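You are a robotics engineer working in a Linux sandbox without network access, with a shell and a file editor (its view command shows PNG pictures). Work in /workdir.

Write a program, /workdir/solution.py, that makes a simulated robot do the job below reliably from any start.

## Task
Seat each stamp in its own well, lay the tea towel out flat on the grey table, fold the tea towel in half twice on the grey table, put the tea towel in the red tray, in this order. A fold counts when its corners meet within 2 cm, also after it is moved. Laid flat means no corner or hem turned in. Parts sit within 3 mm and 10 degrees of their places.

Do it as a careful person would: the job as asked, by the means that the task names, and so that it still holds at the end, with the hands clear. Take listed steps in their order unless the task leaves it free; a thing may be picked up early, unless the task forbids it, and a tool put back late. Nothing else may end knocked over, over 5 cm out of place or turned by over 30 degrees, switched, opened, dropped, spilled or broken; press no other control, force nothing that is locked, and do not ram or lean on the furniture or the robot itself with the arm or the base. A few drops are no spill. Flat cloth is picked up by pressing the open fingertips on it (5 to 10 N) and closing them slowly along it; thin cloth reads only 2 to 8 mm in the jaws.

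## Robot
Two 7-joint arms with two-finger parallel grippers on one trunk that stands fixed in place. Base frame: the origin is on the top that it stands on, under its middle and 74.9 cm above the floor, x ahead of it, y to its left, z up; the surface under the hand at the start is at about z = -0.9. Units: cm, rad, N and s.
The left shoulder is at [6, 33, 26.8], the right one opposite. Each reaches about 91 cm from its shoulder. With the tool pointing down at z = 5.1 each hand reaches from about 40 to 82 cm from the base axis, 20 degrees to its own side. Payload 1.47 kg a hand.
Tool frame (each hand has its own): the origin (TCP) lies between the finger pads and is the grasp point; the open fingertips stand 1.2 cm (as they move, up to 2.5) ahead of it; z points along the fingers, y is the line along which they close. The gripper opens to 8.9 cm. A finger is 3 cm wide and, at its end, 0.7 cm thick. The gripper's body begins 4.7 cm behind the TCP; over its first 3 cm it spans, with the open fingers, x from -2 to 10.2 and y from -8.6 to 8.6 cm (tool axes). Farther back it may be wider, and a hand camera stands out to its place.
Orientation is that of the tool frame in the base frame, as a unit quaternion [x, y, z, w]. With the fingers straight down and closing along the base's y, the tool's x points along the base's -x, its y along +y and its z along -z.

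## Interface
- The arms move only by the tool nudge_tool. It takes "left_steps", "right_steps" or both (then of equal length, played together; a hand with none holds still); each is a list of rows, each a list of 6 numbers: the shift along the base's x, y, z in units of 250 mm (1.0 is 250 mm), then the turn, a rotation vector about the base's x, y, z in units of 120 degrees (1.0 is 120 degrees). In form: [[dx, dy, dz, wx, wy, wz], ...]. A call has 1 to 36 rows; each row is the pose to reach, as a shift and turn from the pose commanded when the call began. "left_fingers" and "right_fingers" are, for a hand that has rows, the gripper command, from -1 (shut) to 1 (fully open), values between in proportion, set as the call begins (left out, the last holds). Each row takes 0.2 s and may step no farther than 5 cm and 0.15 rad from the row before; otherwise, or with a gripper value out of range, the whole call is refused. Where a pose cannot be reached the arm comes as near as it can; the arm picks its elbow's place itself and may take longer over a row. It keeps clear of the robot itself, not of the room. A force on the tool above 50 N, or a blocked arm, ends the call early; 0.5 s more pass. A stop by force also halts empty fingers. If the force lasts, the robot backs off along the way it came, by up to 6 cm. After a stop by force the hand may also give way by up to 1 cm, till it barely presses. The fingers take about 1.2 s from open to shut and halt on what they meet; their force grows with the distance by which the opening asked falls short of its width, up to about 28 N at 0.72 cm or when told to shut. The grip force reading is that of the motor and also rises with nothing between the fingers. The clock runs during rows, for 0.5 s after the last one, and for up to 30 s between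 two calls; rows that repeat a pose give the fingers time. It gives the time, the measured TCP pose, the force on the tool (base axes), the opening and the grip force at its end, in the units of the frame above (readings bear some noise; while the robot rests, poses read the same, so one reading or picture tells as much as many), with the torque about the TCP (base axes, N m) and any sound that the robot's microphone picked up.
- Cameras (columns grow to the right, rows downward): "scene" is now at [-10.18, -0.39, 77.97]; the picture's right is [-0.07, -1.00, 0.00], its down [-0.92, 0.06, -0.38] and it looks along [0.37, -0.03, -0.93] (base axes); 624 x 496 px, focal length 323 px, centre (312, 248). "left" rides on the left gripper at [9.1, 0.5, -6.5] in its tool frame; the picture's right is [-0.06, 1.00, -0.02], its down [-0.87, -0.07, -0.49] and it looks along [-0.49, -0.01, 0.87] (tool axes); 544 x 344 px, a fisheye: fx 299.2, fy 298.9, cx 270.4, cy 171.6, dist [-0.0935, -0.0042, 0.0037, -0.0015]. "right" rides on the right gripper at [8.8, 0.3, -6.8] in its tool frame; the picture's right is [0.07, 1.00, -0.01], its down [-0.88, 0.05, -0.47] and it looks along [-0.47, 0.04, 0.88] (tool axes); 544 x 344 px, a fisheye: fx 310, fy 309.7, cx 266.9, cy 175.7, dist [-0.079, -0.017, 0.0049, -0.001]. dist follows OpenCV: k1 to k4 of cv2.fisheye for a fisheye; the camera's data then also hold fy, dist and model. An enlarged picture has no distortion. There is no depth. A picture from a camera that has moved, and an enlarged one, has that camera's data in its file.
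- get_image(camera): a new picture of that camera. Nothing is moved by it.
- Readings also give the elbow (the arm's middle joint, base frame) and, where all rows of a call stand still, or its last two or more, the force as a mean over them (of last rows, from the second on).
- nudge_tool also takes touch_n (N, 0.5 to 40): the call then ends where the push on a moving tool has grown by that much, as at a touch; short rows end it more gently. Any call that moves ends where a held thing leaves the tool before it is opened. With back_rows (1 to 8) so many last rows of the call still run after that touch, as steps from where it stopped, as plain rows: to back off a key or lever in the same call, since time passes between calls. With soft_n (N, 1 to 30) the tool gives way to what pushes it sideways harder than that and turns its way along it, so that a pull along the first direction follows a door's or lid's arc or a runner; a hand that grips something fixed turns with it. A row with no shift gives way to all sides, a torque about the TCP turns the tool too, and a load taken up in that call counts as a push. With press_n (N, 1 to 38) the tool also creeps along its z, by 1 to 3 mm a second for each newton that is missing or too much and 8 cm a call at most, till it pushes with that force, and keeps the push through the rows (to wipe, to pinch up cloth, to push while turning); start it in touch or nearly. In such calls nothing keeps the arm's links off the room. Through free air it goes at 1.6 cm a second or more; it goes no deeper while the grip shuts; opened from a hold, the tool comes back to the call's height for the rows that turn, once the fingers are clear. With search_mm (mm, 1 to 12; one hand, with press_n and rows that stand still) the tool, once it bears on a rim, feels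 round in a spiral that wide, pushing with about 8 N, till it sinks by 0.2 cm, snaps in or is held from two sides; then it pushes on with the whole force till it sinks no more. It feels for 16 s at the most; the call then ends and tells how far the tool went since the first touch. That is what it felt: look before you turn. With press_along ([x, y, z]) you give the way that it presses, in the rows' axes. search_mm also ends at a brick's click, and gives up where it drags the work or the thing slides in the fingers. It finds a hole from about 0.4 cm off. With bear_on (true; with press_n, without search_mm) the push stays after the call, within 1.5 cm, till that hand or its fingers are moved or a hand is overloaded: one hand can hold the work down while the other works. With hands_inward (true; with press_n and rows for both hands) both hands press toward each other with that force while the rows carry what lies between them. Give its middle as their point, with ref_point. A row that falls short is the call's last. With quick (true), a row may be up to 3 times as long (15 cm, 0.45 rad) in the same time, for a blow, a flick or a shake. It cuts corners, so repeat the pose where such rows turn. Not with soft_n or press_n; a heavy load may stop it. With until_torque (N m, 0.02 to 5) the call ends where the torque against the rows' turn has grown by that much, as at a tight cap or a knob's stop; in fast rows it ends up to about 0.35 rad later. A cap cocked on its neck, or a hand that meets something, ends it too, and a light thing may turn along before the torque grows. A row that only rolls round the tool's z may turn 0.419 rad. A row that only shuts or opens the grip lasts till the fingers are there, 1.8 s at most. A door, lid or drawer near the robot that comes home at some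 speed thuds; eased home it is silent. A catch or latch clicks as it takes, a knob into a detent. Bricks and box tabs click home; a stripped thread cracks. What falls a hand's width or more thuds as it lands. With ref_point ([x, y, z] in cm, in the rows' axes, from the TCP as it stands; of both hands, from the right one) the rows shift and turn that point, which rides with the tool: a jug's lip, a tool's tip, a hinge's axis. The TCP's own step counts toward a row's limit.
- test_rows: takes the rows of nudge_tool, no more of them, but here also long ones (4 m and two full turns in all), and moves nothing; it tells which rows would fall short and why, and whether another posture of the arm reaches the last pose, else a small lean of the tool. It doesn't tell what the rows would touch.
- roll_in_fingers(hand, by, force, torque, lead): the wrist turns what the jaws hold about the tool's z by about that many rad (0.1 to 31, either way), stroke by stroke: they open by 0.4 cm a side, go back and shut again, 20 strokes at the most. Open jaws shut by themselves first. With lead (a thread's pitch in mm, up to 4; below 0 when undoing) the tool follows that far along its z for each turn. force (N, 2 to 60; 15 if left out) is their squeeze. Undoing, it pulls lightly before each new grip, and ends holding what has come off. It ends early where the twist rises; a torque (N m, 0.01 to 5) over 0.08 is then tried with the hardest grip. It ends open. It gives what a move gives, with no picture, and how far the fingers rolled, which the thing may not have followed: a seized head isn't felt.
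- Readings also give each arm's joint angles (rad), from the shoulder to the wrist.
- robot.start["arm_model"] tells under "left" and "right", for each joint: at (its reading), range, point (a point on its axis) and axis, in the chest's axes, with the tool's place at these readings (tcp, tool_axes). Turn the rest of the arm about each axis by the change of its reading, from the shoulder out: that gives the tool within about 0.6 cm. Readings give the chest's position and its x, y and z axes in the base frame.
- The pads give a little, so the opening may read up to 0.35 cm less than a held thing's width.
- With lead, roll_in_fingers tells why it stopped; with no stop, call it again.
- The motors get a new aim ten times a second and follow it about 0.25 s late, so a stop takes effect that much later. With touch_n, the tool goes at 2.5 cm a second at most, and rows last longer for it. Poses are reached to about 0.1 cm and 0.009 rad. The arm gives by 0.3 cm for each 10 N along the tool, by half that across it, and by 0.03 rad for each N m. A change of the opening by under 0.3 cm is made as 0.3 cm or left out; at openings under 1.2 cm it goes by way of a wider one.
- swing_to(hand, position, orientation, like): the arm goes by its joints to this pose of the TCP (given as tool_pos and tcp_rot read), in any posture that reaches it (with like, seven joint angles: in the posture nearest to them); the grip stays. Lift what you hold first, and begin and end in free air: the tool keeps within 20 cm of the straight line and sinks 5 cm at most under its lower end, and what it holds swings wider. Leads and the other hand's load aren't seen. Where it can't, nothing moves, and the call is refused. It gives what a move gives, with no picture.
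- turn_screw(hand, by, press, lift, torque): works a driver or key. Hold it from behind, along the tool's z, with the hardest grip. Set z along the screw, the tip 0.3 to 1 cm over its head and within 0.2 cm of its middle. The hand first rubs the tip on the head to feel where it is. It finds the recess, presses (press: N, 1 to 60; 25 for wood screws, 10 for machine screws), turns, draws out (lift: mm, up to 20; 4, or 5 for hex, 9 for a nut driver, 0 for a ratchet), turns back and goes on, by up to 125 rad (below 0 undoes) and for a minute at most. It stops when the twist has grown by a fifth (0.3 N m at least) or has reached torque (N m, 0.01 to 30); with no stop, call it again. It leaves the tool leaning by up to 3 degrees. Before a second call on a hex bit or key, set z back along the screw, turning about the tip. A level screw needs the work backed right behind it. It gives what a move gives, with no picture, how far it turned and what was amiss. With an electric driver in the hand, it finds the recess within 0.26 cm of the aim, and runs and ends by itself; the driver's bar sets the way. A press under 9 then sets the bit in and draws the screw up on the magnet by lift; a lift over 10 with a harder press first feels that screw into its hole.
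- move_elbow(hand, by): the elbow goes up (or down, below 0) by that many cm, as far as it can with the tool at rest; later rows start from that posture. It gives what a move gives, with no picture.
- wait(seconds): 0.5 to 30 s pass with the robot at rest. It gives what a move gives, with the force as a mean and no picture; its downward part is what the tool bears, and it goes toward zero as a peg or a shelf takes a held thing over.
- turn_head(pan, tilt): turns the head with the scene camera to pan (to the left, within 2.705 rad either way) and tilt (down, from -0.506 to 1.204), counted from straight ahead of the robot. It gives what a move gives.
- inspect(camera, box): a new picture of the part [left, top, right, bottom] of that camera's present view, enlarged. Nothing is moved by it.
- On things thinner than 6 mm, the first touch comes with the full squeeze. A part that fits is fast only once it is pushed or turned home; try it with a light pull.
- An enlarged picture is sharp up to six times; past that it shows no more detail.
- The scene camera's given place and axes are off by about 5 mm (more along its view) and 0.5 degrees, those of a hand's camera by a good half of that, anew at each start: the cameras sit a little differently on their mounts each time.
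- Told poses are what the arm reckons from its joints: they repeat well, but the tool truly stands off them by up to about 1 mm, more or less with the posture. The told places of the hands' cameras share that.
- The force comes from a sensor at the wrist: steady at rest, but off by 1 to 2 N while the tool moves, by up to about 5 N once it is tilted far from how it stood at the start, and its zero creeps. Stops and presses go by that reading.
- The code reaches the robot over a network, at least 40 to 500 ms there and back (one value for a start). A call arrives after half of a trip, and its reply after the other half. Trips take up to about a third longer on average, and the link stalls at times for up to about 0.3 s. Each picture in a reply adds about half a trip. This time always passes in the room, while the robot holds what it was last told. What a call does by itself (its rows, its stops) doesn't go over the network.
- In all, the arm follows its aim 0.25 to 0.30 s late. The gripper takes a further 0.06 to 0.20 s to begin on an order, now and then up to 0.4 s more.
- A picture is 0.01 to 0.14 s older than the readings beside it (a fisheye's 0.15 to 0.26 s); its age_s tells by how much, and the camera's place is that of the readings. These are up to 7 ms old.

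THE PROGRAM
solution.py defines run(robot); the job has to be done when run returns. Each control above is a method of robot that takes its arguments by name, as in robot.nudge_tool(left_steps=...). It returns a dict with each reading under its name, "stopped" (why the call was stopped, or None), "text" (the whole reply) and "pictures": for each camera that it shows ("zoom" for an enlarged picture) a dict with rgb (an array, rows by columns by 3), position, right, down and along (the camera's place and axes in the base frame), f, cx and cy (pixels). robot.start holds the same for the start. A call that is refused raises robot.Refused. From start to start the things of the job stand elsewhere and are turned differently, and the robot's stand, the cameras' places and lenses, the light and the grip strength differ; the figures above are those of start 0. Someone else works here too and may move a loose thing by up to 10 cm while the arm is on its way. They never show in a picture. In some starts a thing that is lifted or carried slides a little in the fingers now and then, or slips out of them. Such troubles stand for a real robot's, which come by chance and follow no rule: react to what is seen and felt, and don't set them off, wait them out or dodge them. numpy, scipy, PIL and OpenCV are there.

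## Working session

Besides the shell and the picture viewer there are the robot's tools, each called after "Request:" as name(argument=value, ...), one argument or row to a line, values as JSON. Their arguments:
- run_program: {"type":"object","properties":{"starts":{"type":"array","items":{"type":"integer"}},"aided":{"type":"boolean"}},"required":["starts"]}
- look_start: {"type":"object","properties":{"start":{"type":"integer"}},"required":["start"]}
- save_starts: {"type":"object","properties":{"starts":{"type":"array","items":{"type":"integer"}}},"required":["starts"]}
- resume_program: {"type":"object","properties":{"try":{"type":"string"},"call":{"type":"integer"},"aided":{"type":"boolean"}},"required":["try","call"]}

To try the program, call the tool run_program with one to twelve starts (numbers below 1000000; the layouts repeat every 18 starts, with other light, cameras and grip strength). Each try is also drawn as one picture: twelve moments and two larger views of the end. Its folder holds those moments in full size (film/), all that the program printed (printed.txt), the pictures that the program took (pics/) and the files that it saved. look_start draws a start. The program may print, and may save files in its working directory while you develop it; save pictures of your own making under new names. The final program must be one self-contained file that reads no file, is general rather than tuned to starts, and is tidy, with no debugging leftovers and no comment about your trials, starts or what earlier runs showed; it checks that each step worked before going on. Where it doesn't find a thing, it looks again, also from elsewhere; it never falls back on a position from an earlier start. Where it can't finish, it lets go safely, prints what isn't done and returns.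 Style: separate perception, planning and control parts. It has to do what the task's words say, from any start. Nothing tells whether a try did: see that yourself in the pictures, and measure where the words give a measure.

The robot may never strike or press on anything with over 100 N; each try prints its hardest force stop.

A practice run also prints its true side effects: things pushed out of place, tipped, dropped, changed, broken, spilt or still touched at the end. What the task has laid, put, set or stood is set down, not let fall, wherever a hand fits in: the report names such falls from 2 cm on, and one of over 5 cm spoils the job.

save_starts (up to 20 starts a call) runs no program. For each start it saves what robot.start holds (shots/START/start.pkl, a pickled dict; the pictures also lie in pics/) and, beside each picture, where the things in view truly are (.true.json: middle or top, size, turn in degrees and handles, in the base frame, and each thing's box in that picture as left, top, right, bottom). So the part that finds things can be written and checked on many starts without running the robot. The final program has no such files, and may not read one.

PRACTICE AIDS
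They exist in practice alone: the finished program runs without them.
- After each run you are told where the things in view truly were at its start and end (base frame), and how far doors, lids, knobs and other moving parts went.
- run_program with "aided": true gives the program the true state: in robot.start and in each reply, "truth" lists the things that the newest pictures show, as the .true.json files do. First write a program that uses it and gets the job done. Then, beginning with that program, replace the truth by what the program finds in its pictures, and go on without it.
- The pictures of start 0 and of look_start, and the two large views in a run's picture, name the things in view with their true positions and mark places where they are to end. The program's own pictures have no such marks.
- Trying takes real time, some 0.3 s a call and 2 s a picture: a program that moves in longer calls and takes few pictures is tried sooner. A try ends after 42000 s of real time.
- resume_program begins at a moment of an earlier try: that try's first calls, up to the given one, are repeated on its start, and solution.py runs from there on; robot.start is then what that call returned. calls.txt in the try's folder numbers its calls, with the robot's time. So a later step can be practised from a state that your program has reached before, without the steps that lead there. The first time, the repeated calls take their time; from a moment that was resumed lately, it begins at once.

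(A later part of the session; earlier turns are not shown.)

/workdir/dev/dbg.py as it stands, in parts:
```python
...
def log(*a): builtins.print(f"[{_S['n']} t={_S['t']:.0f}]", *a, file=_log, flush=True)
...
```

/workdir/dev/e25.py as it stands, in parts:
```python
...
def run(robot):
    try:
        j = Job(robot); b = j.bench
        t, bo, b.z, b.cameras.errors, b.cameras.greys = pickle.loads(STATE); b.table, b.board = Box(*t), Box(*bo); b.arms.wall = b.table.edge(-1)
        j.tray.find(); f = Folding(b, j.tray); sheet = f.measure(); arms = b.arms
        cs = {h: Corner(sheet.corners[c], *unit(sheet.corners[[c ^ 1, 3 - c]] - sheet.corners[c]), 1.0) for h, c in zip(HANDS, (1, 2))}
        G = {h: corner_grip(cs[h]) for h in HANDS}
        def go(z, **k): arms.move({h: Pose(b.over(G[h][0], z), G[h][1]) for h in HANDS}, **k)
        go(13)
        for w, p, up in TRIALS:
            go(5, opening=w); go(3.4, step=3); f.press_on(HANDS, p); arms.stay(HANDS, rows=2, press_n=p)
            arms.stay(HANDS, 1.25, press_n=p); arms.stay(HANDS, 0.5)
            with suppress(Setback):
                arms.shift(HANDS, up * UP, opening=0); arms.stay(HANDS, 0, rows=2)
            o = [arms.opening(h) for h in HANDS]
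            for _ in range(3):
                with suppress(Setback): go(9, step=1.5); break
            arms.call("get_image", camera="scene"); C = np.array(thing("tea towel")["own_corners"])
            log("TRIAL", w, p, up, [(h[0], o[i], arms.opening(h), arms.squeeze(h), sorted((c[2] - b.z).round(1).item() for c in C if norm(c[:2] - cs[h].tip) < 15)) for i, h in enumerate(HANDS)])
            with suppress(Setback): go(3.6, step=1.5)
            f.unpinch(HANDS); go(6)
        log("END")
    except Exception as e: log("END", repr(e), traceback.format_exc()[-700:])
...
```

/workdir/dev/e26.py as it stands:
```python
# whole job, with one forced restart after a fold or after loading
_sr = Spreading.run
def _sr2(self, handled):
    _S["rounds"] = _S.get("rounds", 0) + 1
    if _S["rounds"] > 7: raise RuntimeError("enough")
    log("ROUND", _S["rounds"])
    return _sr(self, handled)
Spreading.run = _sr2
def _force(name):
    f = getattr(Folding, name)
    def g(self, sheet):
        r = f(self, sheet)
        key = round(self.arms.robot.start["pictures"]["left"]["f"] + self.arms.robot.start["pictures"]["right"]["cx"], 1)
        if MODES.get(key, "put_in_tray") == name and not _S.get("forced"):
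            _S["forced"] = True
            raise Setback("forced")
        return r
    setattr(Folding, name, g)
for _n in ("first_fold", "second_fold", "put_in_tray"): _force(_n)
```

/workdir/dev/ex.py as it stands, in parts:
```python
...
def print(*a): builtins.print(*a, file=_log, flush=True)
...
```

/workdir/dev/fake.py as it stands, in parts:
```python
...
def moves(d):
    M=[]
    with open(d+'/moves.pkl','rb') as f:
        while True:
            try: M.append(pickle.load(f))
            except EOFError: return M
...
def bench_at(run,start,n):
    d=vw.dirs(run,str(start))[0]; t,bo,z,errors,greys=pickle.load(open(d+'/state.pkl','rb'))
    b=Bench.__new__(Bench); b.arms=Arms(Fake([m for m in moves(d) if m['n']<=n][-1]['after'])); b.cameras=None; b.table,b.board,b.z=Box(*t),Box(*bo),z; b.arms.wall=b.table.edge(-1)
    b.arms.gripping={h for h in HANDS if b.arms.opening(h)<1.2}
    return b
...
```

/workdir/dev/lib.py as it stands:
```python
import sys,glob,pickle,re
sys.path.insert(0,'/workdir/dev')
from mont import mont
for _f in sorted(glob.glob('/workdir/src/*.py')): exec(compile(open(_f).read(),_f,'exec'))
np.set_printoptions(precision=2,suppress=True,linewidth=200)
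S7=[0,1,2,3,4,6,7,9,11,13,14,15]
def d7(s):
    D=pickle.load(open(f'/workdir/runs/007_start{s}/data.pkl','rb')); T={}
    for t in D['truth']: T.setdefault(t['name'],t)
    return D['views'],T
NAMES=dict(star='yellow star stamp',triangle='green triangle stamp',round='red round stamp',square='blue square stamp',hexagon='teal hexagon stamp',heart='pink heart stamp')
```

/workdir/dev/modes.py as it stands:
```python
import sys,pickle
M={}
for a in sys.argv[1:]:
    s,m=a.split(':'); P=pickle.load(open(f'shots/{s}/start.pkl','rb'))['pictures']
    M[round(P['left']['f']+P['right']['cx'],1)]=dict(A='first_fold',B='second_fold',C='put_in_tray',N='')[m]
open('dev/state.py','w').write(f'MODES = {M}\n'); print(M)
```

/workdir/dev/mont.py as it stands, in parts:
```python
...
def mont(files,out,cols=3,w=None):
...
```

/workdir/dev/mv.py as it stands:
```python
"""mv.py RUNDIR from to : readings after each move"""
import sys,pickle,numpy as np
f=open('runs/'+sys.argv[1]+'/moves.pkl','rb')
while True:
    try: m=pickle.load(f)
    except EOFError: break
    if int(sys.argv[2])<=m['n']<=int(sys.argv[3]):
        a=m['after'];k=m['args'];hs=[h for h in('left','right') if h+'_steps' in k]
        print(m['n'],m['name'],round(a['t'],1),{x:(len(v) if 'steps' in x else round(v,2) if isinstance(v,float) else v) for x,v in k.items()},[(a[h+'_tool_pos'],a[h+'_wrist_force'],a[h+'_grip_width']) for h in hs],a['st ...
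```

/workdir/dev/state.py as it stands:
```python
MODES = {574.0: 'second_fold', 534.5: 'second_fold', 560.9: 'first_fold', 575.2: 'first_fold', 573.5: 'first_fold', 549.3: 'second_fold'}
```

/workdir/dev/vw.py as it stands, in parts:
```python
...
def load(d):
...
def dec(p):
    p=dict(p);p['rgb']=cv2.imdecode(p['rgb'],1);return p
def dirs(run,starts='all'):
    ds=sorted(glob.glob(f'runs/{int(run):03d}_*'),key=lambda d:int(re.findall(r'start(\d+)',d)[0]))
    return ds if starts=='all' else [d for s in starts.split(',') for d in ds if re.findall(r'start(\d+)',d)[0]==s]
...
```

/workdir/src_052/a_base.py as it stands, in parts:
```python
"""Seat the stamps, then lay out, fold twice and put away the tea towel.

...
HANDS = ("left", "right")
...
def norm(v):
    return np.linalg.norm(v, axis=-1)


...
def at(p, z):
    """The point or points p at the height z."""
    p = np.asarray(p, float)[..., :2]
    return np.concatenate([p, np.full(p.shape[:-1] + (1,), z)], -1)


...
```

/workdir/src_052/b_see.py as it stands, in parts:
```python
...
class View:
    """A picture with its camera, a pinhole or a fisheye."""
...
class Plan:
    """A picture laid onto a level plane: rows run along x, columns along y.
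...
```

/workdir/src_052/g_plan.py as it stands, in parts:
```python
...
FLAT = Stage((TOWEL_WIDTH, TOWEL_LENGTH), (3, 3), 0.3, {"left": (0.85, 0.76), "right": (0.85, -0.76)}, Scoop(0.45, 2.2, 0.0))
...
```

View /workdir/out/m.png

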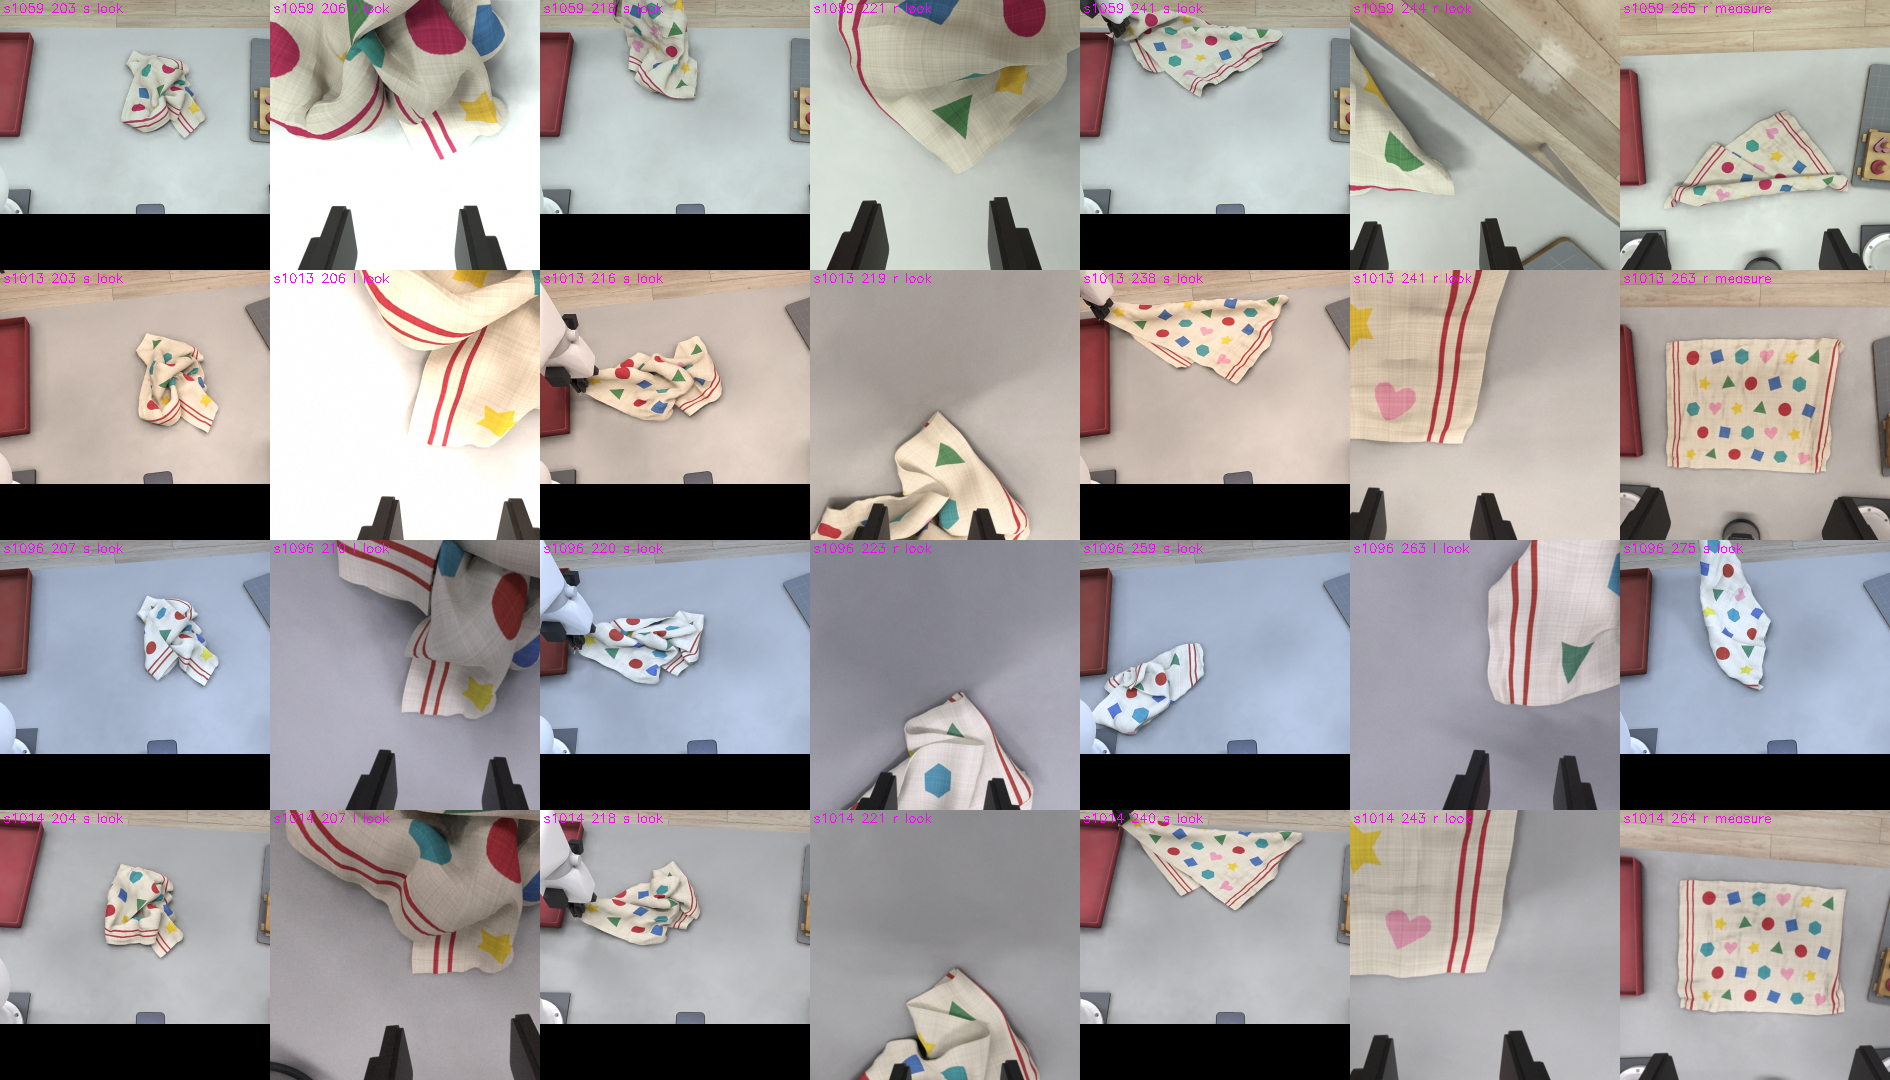

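```bash
cd /workdir; python3 dev/mv.py 052_start1096 224 235 | cut -c1-230; python3 dev/mv.py 052_start1013 208 216 | cut -c1-230; cat > dev/t53.py <<'E'
"""every hold on the towel: opening:force per call"""
from fake import *
for run in sys.argv[1:]:
  for d in vw.dirs(run):
    s=d.split('start')[1]; L=open(d+'/log.txt').read(); M=moves(d)
    for n,h in re.findall(r"\[(\d+) t=\d+\] PINCH True \[\(.([lr])",L):
        h={'l':'left','r':'right'}[h]; seq=[]; lost=False
        for m in M:
            if m['n']<int(n): continue
            if m['args'].get(h+'_fingers',-1)>-1: break
            a=m['after']; seq.append(f"{a[h+'_grip_width']}:{a[h+'_grasp_force']:.0f}"+(f"(F{norm(np.array(a[h+'_wrist_force'])):.0f})" if norm(np.array(a[h+'_wrist_force']))>5 else ''))
            if a[h+'_grip_width']<0.05 or (h in (a['stopped'] or '') and 'left the tool' in a['stopped']): lost=True; break
        if lost: print(s,n,h[0],'LOST at',m['n'],' '.join(seq[:2]),'..',' '.join(seq[2:][-4:]))
E
python3 dev/t53.py 052
```

```text
224 nudge_tool 344.8 {'right_steps': 4} [([38.74, 0.88, 2.9], [0.5, 0.3, 0.2], 4.55)] 
225 nudge_tool 346.8 {'right_steps': 3, 'press_n': 10} [([38.9, 1.02, 2.35], [1.1, 0.6, 8.9], 4.55)] 
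226 nudge_tool 348.9 {'right_steps': 1, 'right_fingers': -0.72, 'press_n': 10} [([38.88, 1.05, 2.66], [0.1, 1.0, 8.7], 1.12)] 
227 nudge_tool 350.5 {'right_steps': 1, 'right_fingers': -0.89} [([38.89, 1.08, 2.65], [0.9, 0.9, 9.1], 0.68)] 
228 nudge_tool 351.3 {'right_steps': 1, 'right_fingers': -1.0} [([38.8, 0.98, 2.64], [0.7, 1.2, 5.3], 0.55)] 
229 nudge_tool 352.4 {'right_steps': 2, 'right_fingers': -1.0} [([38.8, 0.98, 2.64], [0.7, 1.2, 5.1], 0.55)] 
230 nudge_tool 353.4 {'right_steps': 2} [([38.66, 0.81, 3.9], [0.3, 0.1, 0.3], 0.55)] 
231 nudge_tool 354.9 {'left_steps': 4, 'right_steps': 4} [([31.04, 25.69, 15.76], [0.3, 0.0, -0.2], 0.24), ([38.66, 0.79, 15.79], [0.3, 0.2, 0.4], 0.55)] 
232 nudge_tool 357.8 {'left_steps': 7, 'right_steps': 7} [([35.29, 15.62, 31.81], [0.1, 0.1, -0.2], 0.24), ([36.68, -10.38, 31.85], [0.4, 0.7, 0.0], 0.55)] 
233 nudge_tool 363.4 {'left_steps': 36, 'right_steps': 36, 'touch_n': 2.5} [([34.87, 22.1, 31.76], [0.1, 0.2, -0.6], 0.24), ([37.07, -16.82, 31.83], [0.3, 0.4, 0.1], 0.4)] stopped in row 24 (left hand): the force on the tool chang
234 nudge_tool 365.6 {'left_steps': 8, 'right_steps': 8} [([20.67, 25.51, 35.94], [1.1, -0.3, -0.5], 0.24), ([22.71, -11.94, 35.81], [0.3, 0.5, 0.2], 0.0)] 
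235 nudge_tool 367.1 {'right_steps': 1, 'right_fingers': -0.33} [([22.72, -11.95, 35.82], [0.3, 0.4, 0.2], 2.99)] 
208 nudge_tool 318.4 {'left_steps': 3, 'press_n': 10} [([21.35, -13.0, 1.54], [-0.3, 0.2, 10.1], 4.59)] 
209 nudge_tool 320.4 {'left_steps': 1, 'left_fingers': -0.72, 'press_n': 10} [([21.41, -13.09, 1.78], [1.1, -1.5, 9.4], 1.17)] 
210 nudge_tool 321.8 {'left_steps': 1, 'left_fingers': -0.89} [([21.31, -13.0, 1.7], [-0.2, 0.7, 10.7], 0.36)] 
211 nudge_tool 322.6 {'left_steps': 1, 'left_fingers': -1.0} [([21.25, -12.87, 1.72], [-0.1, 0.0, 4.9], 0.27)] 
212 nudge_tool 323.7 {'left_steps': 2, 'left_fingers': -1.0} [([21.26, -12.87, 1.72], [-0.1, 0.3, 5.4], 0.27)] 
213 nudge_tool 325.6 {'left_steps': 2} [([21.17, -12.74, 2.89], [-0.5, 0.1, -0.3], 0.27)] 
214 nudge_tool 329.1 {'left_steps': 14} [([30.96, 23.01, 8.06], [-0.5, 0.1, -0.2], 0.27)] 
215 wait 330.2 {'seconds': 0.5} [] 
1010 621 l LOST at 640 0.12:28 0.07:28 .. 0.07:28 0.07:28 0.07:28 0.0:23
1011 405 r LOST at 406 0.86:13 0.0:12 .. 
1011 537 l LOST at 558 0.23:28 0.23:27 .. 0.23:28 0.23:27 0.23:28 0.23:29
1011 552 r LOST at 558 0.12:28 0.12:28 .. 0.08:28 0.08:28 0.08:28 0.0:20
1012 431 l LOST at 447 0.44:26 0.44:26 .. 0.44:26 0.44:26 0.44:26 0.44:25
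1013 420 l LOST at 463 0.21:26 0.21:26 .. 0.21:26 0.21:26 0.24:26 0.0:21
1013 624 l LOST at 640 0.27:5 0.27:5 .. 0.27:5 0.27:5 0.27:5 0.27:5
1014 977 l LOST at 994 0.25:27 0.25:28 .. 0.25:28 0.25:28 0.25:27 0.25:28
1014 992 r LOST at 994 0.09:28 0.09:28 .. 0.0:22
1021 728 l LOST at 770 0.24:22 0.24:22 .. 0.24:22 0.24:22 0.24:22 0.0:16
1035 836 l LOST at 837 0.08:28 0.0:23 .. 
1049 722 r LOST at 774 0.17:26 0.17:26 .. 0.17:26 0.17:25 0.17:26 0.0:21
1049 770 l LOST at 774 0.2:26 0.2:26 .. 0.2:25 0.2:26 0.2:26
1049 850 l LOST at 888 0.2:26 0.17:26 .. 0.17:26 0.17:26 0.17:27 0.17:26
1056 719 r LOST at 720 0.12:27 0.0:22 .. 
1059 309 l LOST at 310 0.08:28 0.0:23 .. 
1096 230 r LOST at 234 0.55:4 0.55:4 .. 0.55:4 0.4:0 0.0:23
1096 551 l LOST at 570 0.44:4 0.4:3 .. 0.33:28 0.33:28 0.33:28 0.33:28
1096 567 r LOST at 570 0.11:28 0.11:28 .. 0.09:28 0.0:23
1096 696 r LOST at 739 0.44:28 0.4:28 .. 0.4:28 0.4:28 0.4:28 0.0:23
1096 735 l LOST at 739 0.24:28 0.24:28 .. 0.24:28 0.24:28 0.24:28
1096 828 l LOST at 834 0.11:28 0.11:28 .. 0.09:28 0.09:28 0.09:28 0.0:22
```

```bash
cd /workdir; cat > dev/t54.py <<'E'
"""weak grips against the state before shutting"""
from fake import *
R=[]
for run in sys.argv[1:]:
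  for d in vw.dirs(run):
    s=d.split('start')[1]; M=moves(d); row=''
    for i,m in enumerate(M[:-3]):
        for h in HANDS:
            if abs(m['args'].get(h+'_fingers',9)+0.888)<0.01 and M[i+1]['args'].get(h+'_fingers')==-1:
                A=[x['after'] for x in M[i-1:i+4]]
                R.append([A[4][h+'_grasp_force']<15,A[0][h+'_grip_width'],A[1][h+'_grip_width'],A[1][h+'_grasp_force'],A[1][h+'_wrist_force'][2],A[2][h+'_wrist_force'][2],A[2][h+'_grip_width'],A[2][h+'_grasp_force'],A[1]['t']-A[0]['t'],A[2]['t']-A[1]['t']]); row+=h[0].upper() if R[-1][0] else h[0]
    print(s,row,end='; ')
R=np.array(R,float); print()
for w in (0,1): print(w,(R[:,0]==w).sum()); print(np.percentile(R[R[:,0]==w,1:],(10,50,90),axis=0))
E
python3 dev/t54.py 041 048 052
```

```text
25 lrr; 29 lrr; 41 lrr; 47 lrR; 64 lRr; 65 lrR; 66 lrr; 67 LRR; 68 ; 69 LrR; 70 lrr; 71 lrr; 73 LRR; 1002 LrR; 1004 lRr; 1013 LRr; 1019 lrr; 1021 lrrrlLrlllrr; 1035 ; 1049 lrrrllLlr; 1056 lRRRLLlrrL; 1059 ; 1081 lrr; 1096 lRr; 1002 lRrlllllll; 1010 LRRlrLrrrlll; 1011 lrrRLrrrlrlrrrll; 1012 LrRlrrrllrRR; 1013 LRRrlllrRrLlLrRr; 1014 lRrrllllrRrrllRllllrlLrr; 1021 lrrllrrrllrrrll; 1035 lrrlllrrlllll; 1049 lrrlllLrrrrlllllrrr; 1056 lRrlLlRrrRlLl; 1059 lRrlllrLlrrl; 1096 lRlrrLrlrrrlllrl; 
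0 206
[[ 1.05  0.36  0.4   8.1   3.1   0.11  3.25  1.    0.8 ]
 [ 1.21  0.52  3.3   9.35  4.3   0.25 25.25  1.3   1.4 ]
 [ 1.33  0.78 11.05 10.6   5.95  0.6  28.    1.8   1.5 ]]
1 57
[[ 1.08  0.31  3.62  7.9   2.96  0.28  3.26  1.    0.8 ]
 [ 1.16  0.36  5.7   9.5   4.7   0.33  5.    1.3   0.9 ]
 [ 1.28  0.72  8.82 10.7   5.98  0.63  8.8   1.6   1.1 ]]
```

```bash
cd /workdir; cat > dev/t55.py <<'E'
"""gripper sequences round each shut on the towel"""
from fake import *
mode=sys.argv[1]
for run in sys.argv[2:]:
  for d in vw.dirs(run):
    s=d.split('start')[1]; M=moves(d)
    for i,m in enumerate(M[:-6]):
        for h in HANDS:
            if m['args'].get(h+'_fingers')==-1 and M[i+1]['args'].get(h+'_fingers')==-1 and M[i-1]['args'].get(h+'_fingers',9)<-0.7:
                pinch=M[i-1]['args'][h+'_fingers']<-0.8; a=M[i+2]['after']
                odd=a[h+'_grasp_force']<15 or a[h+'_grip_width']>0.9
                if mode==('p' if pinch else 's') and odd:
                    print(run,s,m['n'],h[0],' '.join(f"{x['after'][h+'_grip_width']}:{x['after'][h+'_grasp_force']:.0f}({x['after']['t']-y['after']['t']:.1f})" for y,x in zip(M[i-3:i+4],M[i-2:i+5])))
E
python3 dev/t55.py s 041 048 052 | head -24; python3 dev/t55.py p 052 | head -24
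```

```text
041 25 415 r 2.36:5(1.4) 1.36:3(1.5) 0.65:13(1.6) 0.65:13(1.1) 0.32:4(1.1) 0.32:4(2.0) 0.32:3(5.7)
041 25 516 l 2.4:7(1.5) 1.51:8(1.3) 1.33:25(1.5) 1.33:25(1.1) 1.33:25(2.4) 1.33:25(4.6) 1.33:25(4.3)
041 41 327 l 2.4:4(1.3) 1.39:4(1.4) 0.27:11(1.4) 0.27:11(1.0) 0.27:10(1.6) 0.27:10(2.9) 0.27:10(4.1)
041 41 508 l 2.64:10(1.4) 1.56:7(2.2) 0.83:17(1.4) 0.83:17(1.0) 0.65:12(2.4) 0.65:12(4.4) 0.65:12(4.3)
041 47 408 l 2.32:4(1.7) 1.55:2(1.5) 0.69:18(1.5) 0.69:19(1.0) 0.32:9(1.6) 0.32:8(1.9) 0.28:8(5.5)
041 47 500 l 2.37:9(1.4) 1.48:12(1.5) 1.2:28(1.5) 1.2:28(1.0) 1.16:27(1.6) 0.43:28(4.6) 0.43:28(4.5)
041 66 337 l 2.32:3(1.3) 1.32:3(1.4) 0.48:18(1.4) 0.48:18(1.1) 0.2:11(1.0) 0.2:10(2.3) 0.2:11(4.1)
041 66 337 r 2.4:5(1.3) 1.36:4(1.4) 0.56:19(1.4) 0.56:19(1.1) 0.2:10(1.0) 0.2:10(2.3) 0.2:10(4.1)
041 67 511 r 2.15:5(1.7) 1.4:8(1.5) 0.59:4(1.6) 0.59:5(1.2) 0.55:4(1.8) 0.55:4(4.8) 0.55:4(5.7)
041 69 399 l 2.4:5(1.3) 1.36:4(1.4) 0.6:17(1.4) 0.6:18(1.1) 0.2:7(1.6) 0.2:8(2.2) 0.2:7(4.0)
041 69 476 r 2.44:6(1.4) 1.2:3(1.6) 0.64:11(1.4) 0.64:11(1.0) 0.32:3(1.6) 0.32:3(1.7) 0.32:3(5.7)
041 69 568 l 2.52:10(1.6) 1.52:12(1.4) 1.28:24(1.6) 1.28:24(1.1) 1.16:23(1.2) 1.16:23(4.5) 1.16:23(4.3)
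041 69 568 r 2.28:9(1.6) 1.44:8(1.4) 0.96:22(1.6) 0.96:22(1.1) 0.56:13(1.2) 0.48:24(4.5) 0.48:24(4.3)
041 70 341 r 2.3:4(1.3) 1.36:4(1.5) 0.62:15(1.5) 0.62:15(1.1) 0.23:3(1.6) 0.23:3(2.7) 0.23:3(4.3)
041 70 510 l 2.46:8(1.6) 1.48:12(1.7) 1.21:28(1.5) 1.21:28(1.1) 1.13:25(1.3) 1.09:24(5.3) 1.09:25(4.4)
041 71 429 r 2.48:6(1.3) 1.36:3(1.6) 0.52:19(1.4) 0.52:18(1.0) 0.28:13(1.0) 0.28:12(1.5) 0.28:12(5.6)
041 71 522 l 2.44:11(1.3) 1.56:11(1.4) 1.24:28(1.5) 1.24:28(1.0) 1.16:26(1.0) 1.12:25(4.5) 1.12:25(4.2)
048 73 506 l 2.44:9(1.9) 1.48:10(1.8) 0.84:20(1.7) 0.84:20(1.3) 0.6:13(1.4) 0.4:28(5.2) 0.4:28(4.7)
048 1002 338 l 2.33:5(1.2) 1.2:6(1.4) 0.28:6(1.4) 0.28:6(1.0) 0.25:5(1.6) 0.25:5(1.9) 0.2:5(4.0)
048 1002 409 r 2.45:6(1.4) 1.32:2(1.4) 0.53:20(1.4) 0.53:19(1.1) 0.28:12(1.8) 0.28:12(1.5) 0.28:12(5.8)
048 1002 497 l 2.4:8(1.2) 1.48:9(1.5) 1.12:28(1.9) 1.12:28(1.1) 1.0:25(1.5) 1.05:26(4.5) 1.05:26(4.4)
048 1013 372 l 2.43:7(1.4) 1.41:7(1.8) 0.33:8(1.4) 0.33:8(1.1) 0.27:7(1.7) 0.27:7(1.9) 0.27:7(6.5)
048 1019 308 l 2.36:4(1.2) 1.4:3(1.4) 0.6:19(1.4) 0.6:19(1.0) 0.2:8(1.6) 0.2:7(2.8) 0.2:8(4.1)
048 1019 384 l 2.44:6(1.3) 1.24:4(1.3) 0.64:16(1.4) 0.64:16(1.0) 0.32:7(2.4) 0.32:7(1.7) 0.32:6(5.7)
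052 1002 232 r 1.2:2(1.8) 0.45:5(1.0) 0.4:5(0.9) 0.4:5(1.0) 0.33:3(1.1) 0.35:3(1.4) 0.33:2(2.9)
052 1010 402 l 1.15:2(1.8) 0.33:5(1.5) 0.28:4(0.8) 0.28:5(0.9) 0.28:5(1.0) 0.28:4(4.4) 0.28:4(1.1)
052 1010 415 r 1.2:1(1.6) 0.45:8(1.2) 0.45:7(0.8) 0.45:7(1.0) 0.45:7(1.8) 0.45:8(2.1) 0.4:6(3.2)
052 1010 437 r 1.12:2(2.0) 0.35:4(1.0) 0.33:3(0.7) 0.33:3(1.0) 0.33:3(1.2) 0.33:3(1.4) 0.33:3(3.0)
052 1010 676 l 1.12:0(5.6) 0.33:6(1.2) 0.28:5(0.8) 0.28:5(0.9) 0.28:5(1.8) 0.28:5(5.7) 0.28:5(1.2)
052 1011 403 r 1.29:3(1.8) 0.86:13(1.4) 0.86:13(1.0) 0.86:13(1.3) 0.86:13(1.2) 0.0:12(1.3) 3.0:0(1.6)
052 1011 439 l 1.25:2(1.6) 0.74:6(1.2) 0.7:6(1.2) 0.7:7(1.2) 0.7:6(1.3) 0.62:3(5.8) 0.62:3(1.4)
052 1012 227 l 1.4:6(2.0) 0.85:16(1.2) 0.75:13(0.9) 0.75:13(1.0) 0.4:4(1.0) 0.29:26(4.0) 0.29:26(1.0)
052 1012 262 r 1.2:0(2.7) 0.36:4(1.1) 0.33:3(0.8) 0.33:3(1.0) 0.33:3(1.0) 0.33:3(1.5) 0.33:3(3.0)
052 1012 560 r 1.16:2(1.5) 0.29:5(1.2) 0.29:5(0.8) 0.29:5(1.0) 0.29:5(1.0) 0.29:5(1.6) 0.29:4(3.7)
052 1012 584 r 1.2:1(1.4) 0.33:4(1.2) 0.33:3(0.8) 0.33:3(1.1) 0.33:3(1.0) 0.29:3(1.6) 0.29:3(3.2)
052 1013 211 l 1.17:2(2.0) 0.36:7(1.4) 0.27:5(0.8) 0.27:5(1.1) 0.27:5(1.9) 0.27:5(3.5) 0.27:4(1.1)
052 1013 224 r 1.2:2(2.3) 0.39:5(1.3) 0.36:5(0.9) 0.36:5(1.1) 0.36:5(1.1) 0.36:4(1.5) 0.33:4(2.7)
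052 1013 247 r 1.08:2(1.9) 0.33:4(1.1) 0.33:4(0.9) 0.33:4(1.1) 0.33:3(1.1) 0.33:4(1.5) 0.33:3(2.8)
052 1013 457 r 1.2:1(1.7) 0.33:4(1.6) 0.27:3(1.0) 0.27:3(1.1) 0.27:3(1.8) 0.27:3(1.5) 0.27:3(2.7)
052 1013 508 l 1.23:1(1.4) 0.39:3(1.1) 0.45:3(1.1) 0.45:3(1.1) 0.39:3(1.2) 0.39:3(1.5) 0.33:26(3.6)
052 1013 622 l 1.17:2(1.5) 0.36:6(1.6) 0.33:6(0.9) 0.33:6(1.1) 0.27:5(1.1) 0.27:5(5.9) 0.27:5(0.9)
052 1013 648 r 1.29:1(2.5) 0.6:6(1.3) 0.6:6(0.8) 0.6:6(1.1) 0.6:6(1.1) 0.6:6(1.7) 0.45:26(3.4)
052 1014 226 r 1.21:2(2.1) 0.43:7(1.2) 0.43:7(0.8) 0.43:6(1.0) 0.4:6(1.1) 0.4:6(1.5) 0.4:7(3.2)
052 1014 634 r 1.21:3(1.5) 0.4:6(1.0) 0.4:5(0.8) 0.4:6(1.0) 0.4:5(1.1) 0.4:5(1.4) 0.4:5(2.7)
052 1014 836 r 1.21:0(1.5) 0.28:4(1.5) 0.28:4(0.8) 0.28:4(1.0) 0.28:4(1.0) 0.28:3(5.5) 0.28:4(1.2)
052 1014 1038 l 1.12:3(1.6) 0.37:8(1.1) 0.37:8(0.8) 0.37:7(1.0) 0.31:6(1.0) 0.31:7(4.3) 0.31:6(1.2)
052 1049 624 l 1.28:2(1.6) 0.87:14(0.9) 0.72:24(1.4) 0.72:25(0.9) 0.23:11(1.0) 0.23:11(5.8) 0.23:11(3.4)
052 1049 863 r 1.33:2(1.4) 1.04:17(1.5) 1.04:17(0.7) 1.04:17(1.0) 1.04:17(1.0) 1.04:16(1.3) 1.04:16(2.6)
```

```bash
cd /workdir
cat > dev/t56.py <<'E'
"""t56.py RUN starts [first round]: the rounds, as seen from above, with true corners and pinches"""
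from fake import *
from vw import load,dec
rows=[]; W=235; first=int(sys.argv[3]) if len(sys.argv)>3 else 2
for d in vw.dirs(sys.argv[1],sys.argv[2]):
    s=d.split('start')[1]; L=open(d+'/log.txt').read(); V=load(d); z=pickle.load(open(d+'/state.pkl','rb'))[2]
    R=[(int(a),int(b)) for a,b in re.findall(r'\[(\d+) t=\d+\] ROUND (\d+)',L)]+[(10**6,0)]
    P=[(int(n),h,eval(p),o) for n,h,p,o in re.findall(r"\[(\d+) t=\d+\] PINCH True \[\(.([lr])., (\[.*?\]), ([0-9.]+)",L)]
    for (a,k),(b,_) in zip(R,R[1:]):
        if k<first: continue
        ev=[(int(n),e) for n,e in re.findall(r'\[(\d+) t=\d+\] (SETBACK .*? \[|FLAT)',L) if a<int(n)<=b]
        if not ev: continue
        end=ev[0][0]; vs=[p for p in V if a<p['n']<=end and p['cam']=='scene' and 'find' not in p['stack']][:3]; ms=[p for p in V if a<p['n']<=end and 'measure' in p['stack']][-1:]
        ims=[]
        for i,p in enumerate(vs+ms):
            pl=Plan(View(dec(p)),at((38,2),z),np.array([27,33]),66/W,(0,0),False); im=np.uint8(pl.rgb[::-1,::-1,::-1])[:,:W].copy()
            px=lambda q:(int(im.shape[1]-(q[1]-pl.low[1])/pl.cell),int(im.shape[0]-(q[0]-pl.low[0])/pl.cell))
            if 'tea towel' in p['truth']:
                for j,c in enumerate(p['truth']['tea towel']['own_corners']): cv2.circle(im,px(c),2,(0,0,0),-1); cv2.putText(im,str(j),px(c),0,0.4,(0,0,0),1)
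            nx=[q for q in P if p['n']<q[0]<=min([end]+[v['n'] for v in vs[i+1:]])][:1]
            for q in nx: cv2.circle(im,px(q[2]),7,(255,0,0) if q[1]=='l' else (0,160,0),2); cv2.putText(im,q[3],(W-40,im.shape[0]-4),0,0.4,(255,0,0),1)
            ims.append(im)
        if not ims: continue
        row=np.hstack(ims+[np.zeros_like(ims[0])]*(4-len(ims))); row[:,:2]=0
        cv2.putText(row,f"{s} r{k} {re.sub('SETBACK |stopped in row |the ','',ev[0][1])[:36]}",(3,row.shape[0]-5),0,0.42,(255,0,255),1); rows.append(row)
print(len(rows)); mont(rows,'out/m.png',2)
E
python3 dev/t56.py 052 1002,1010,1011,1012,1013
```

```text
22
```

View /workdir/out/m.png

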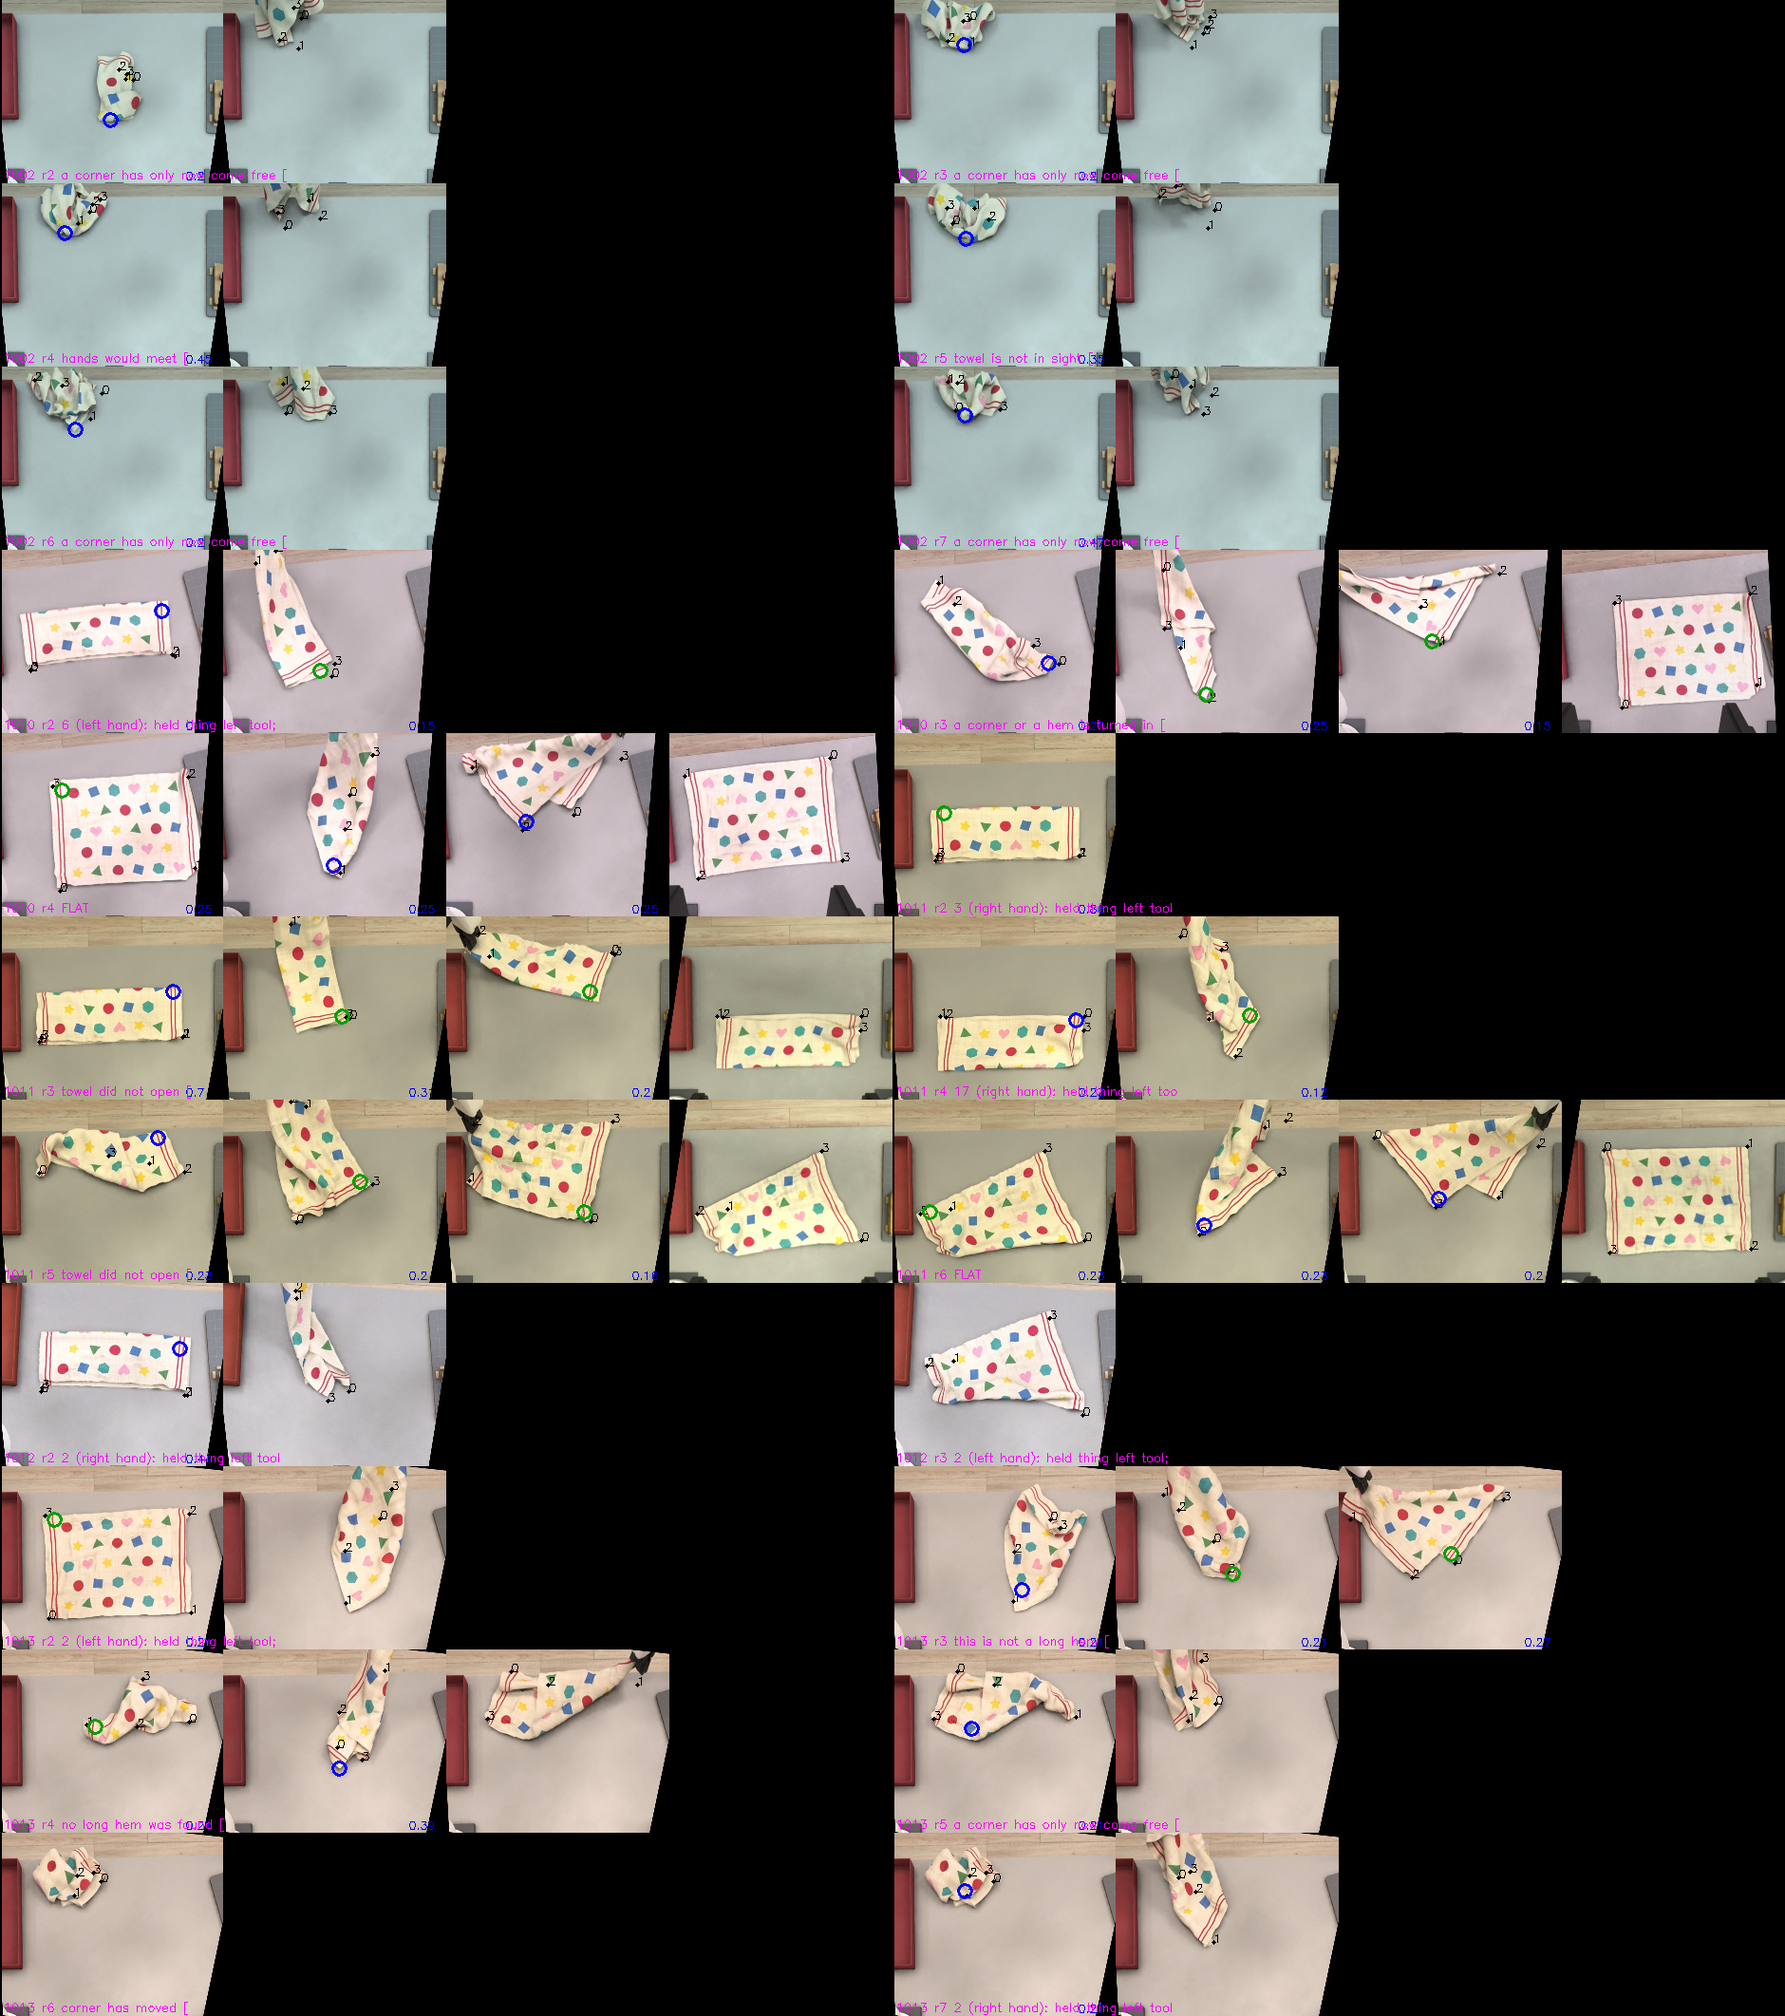

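```bash
cd /workdir; sed -i "s/(SETBACK .\*? \\\\\[|FLAT)',L) if a<int(n)<=b\]/(SETBACK .*|FLAT)',L) if a<int(n)<=b and 'shut_and' not in e]/" dev/t56.py; python3 dev/t56.py 052 1014,1021,1035,1059
```

```text
22
```

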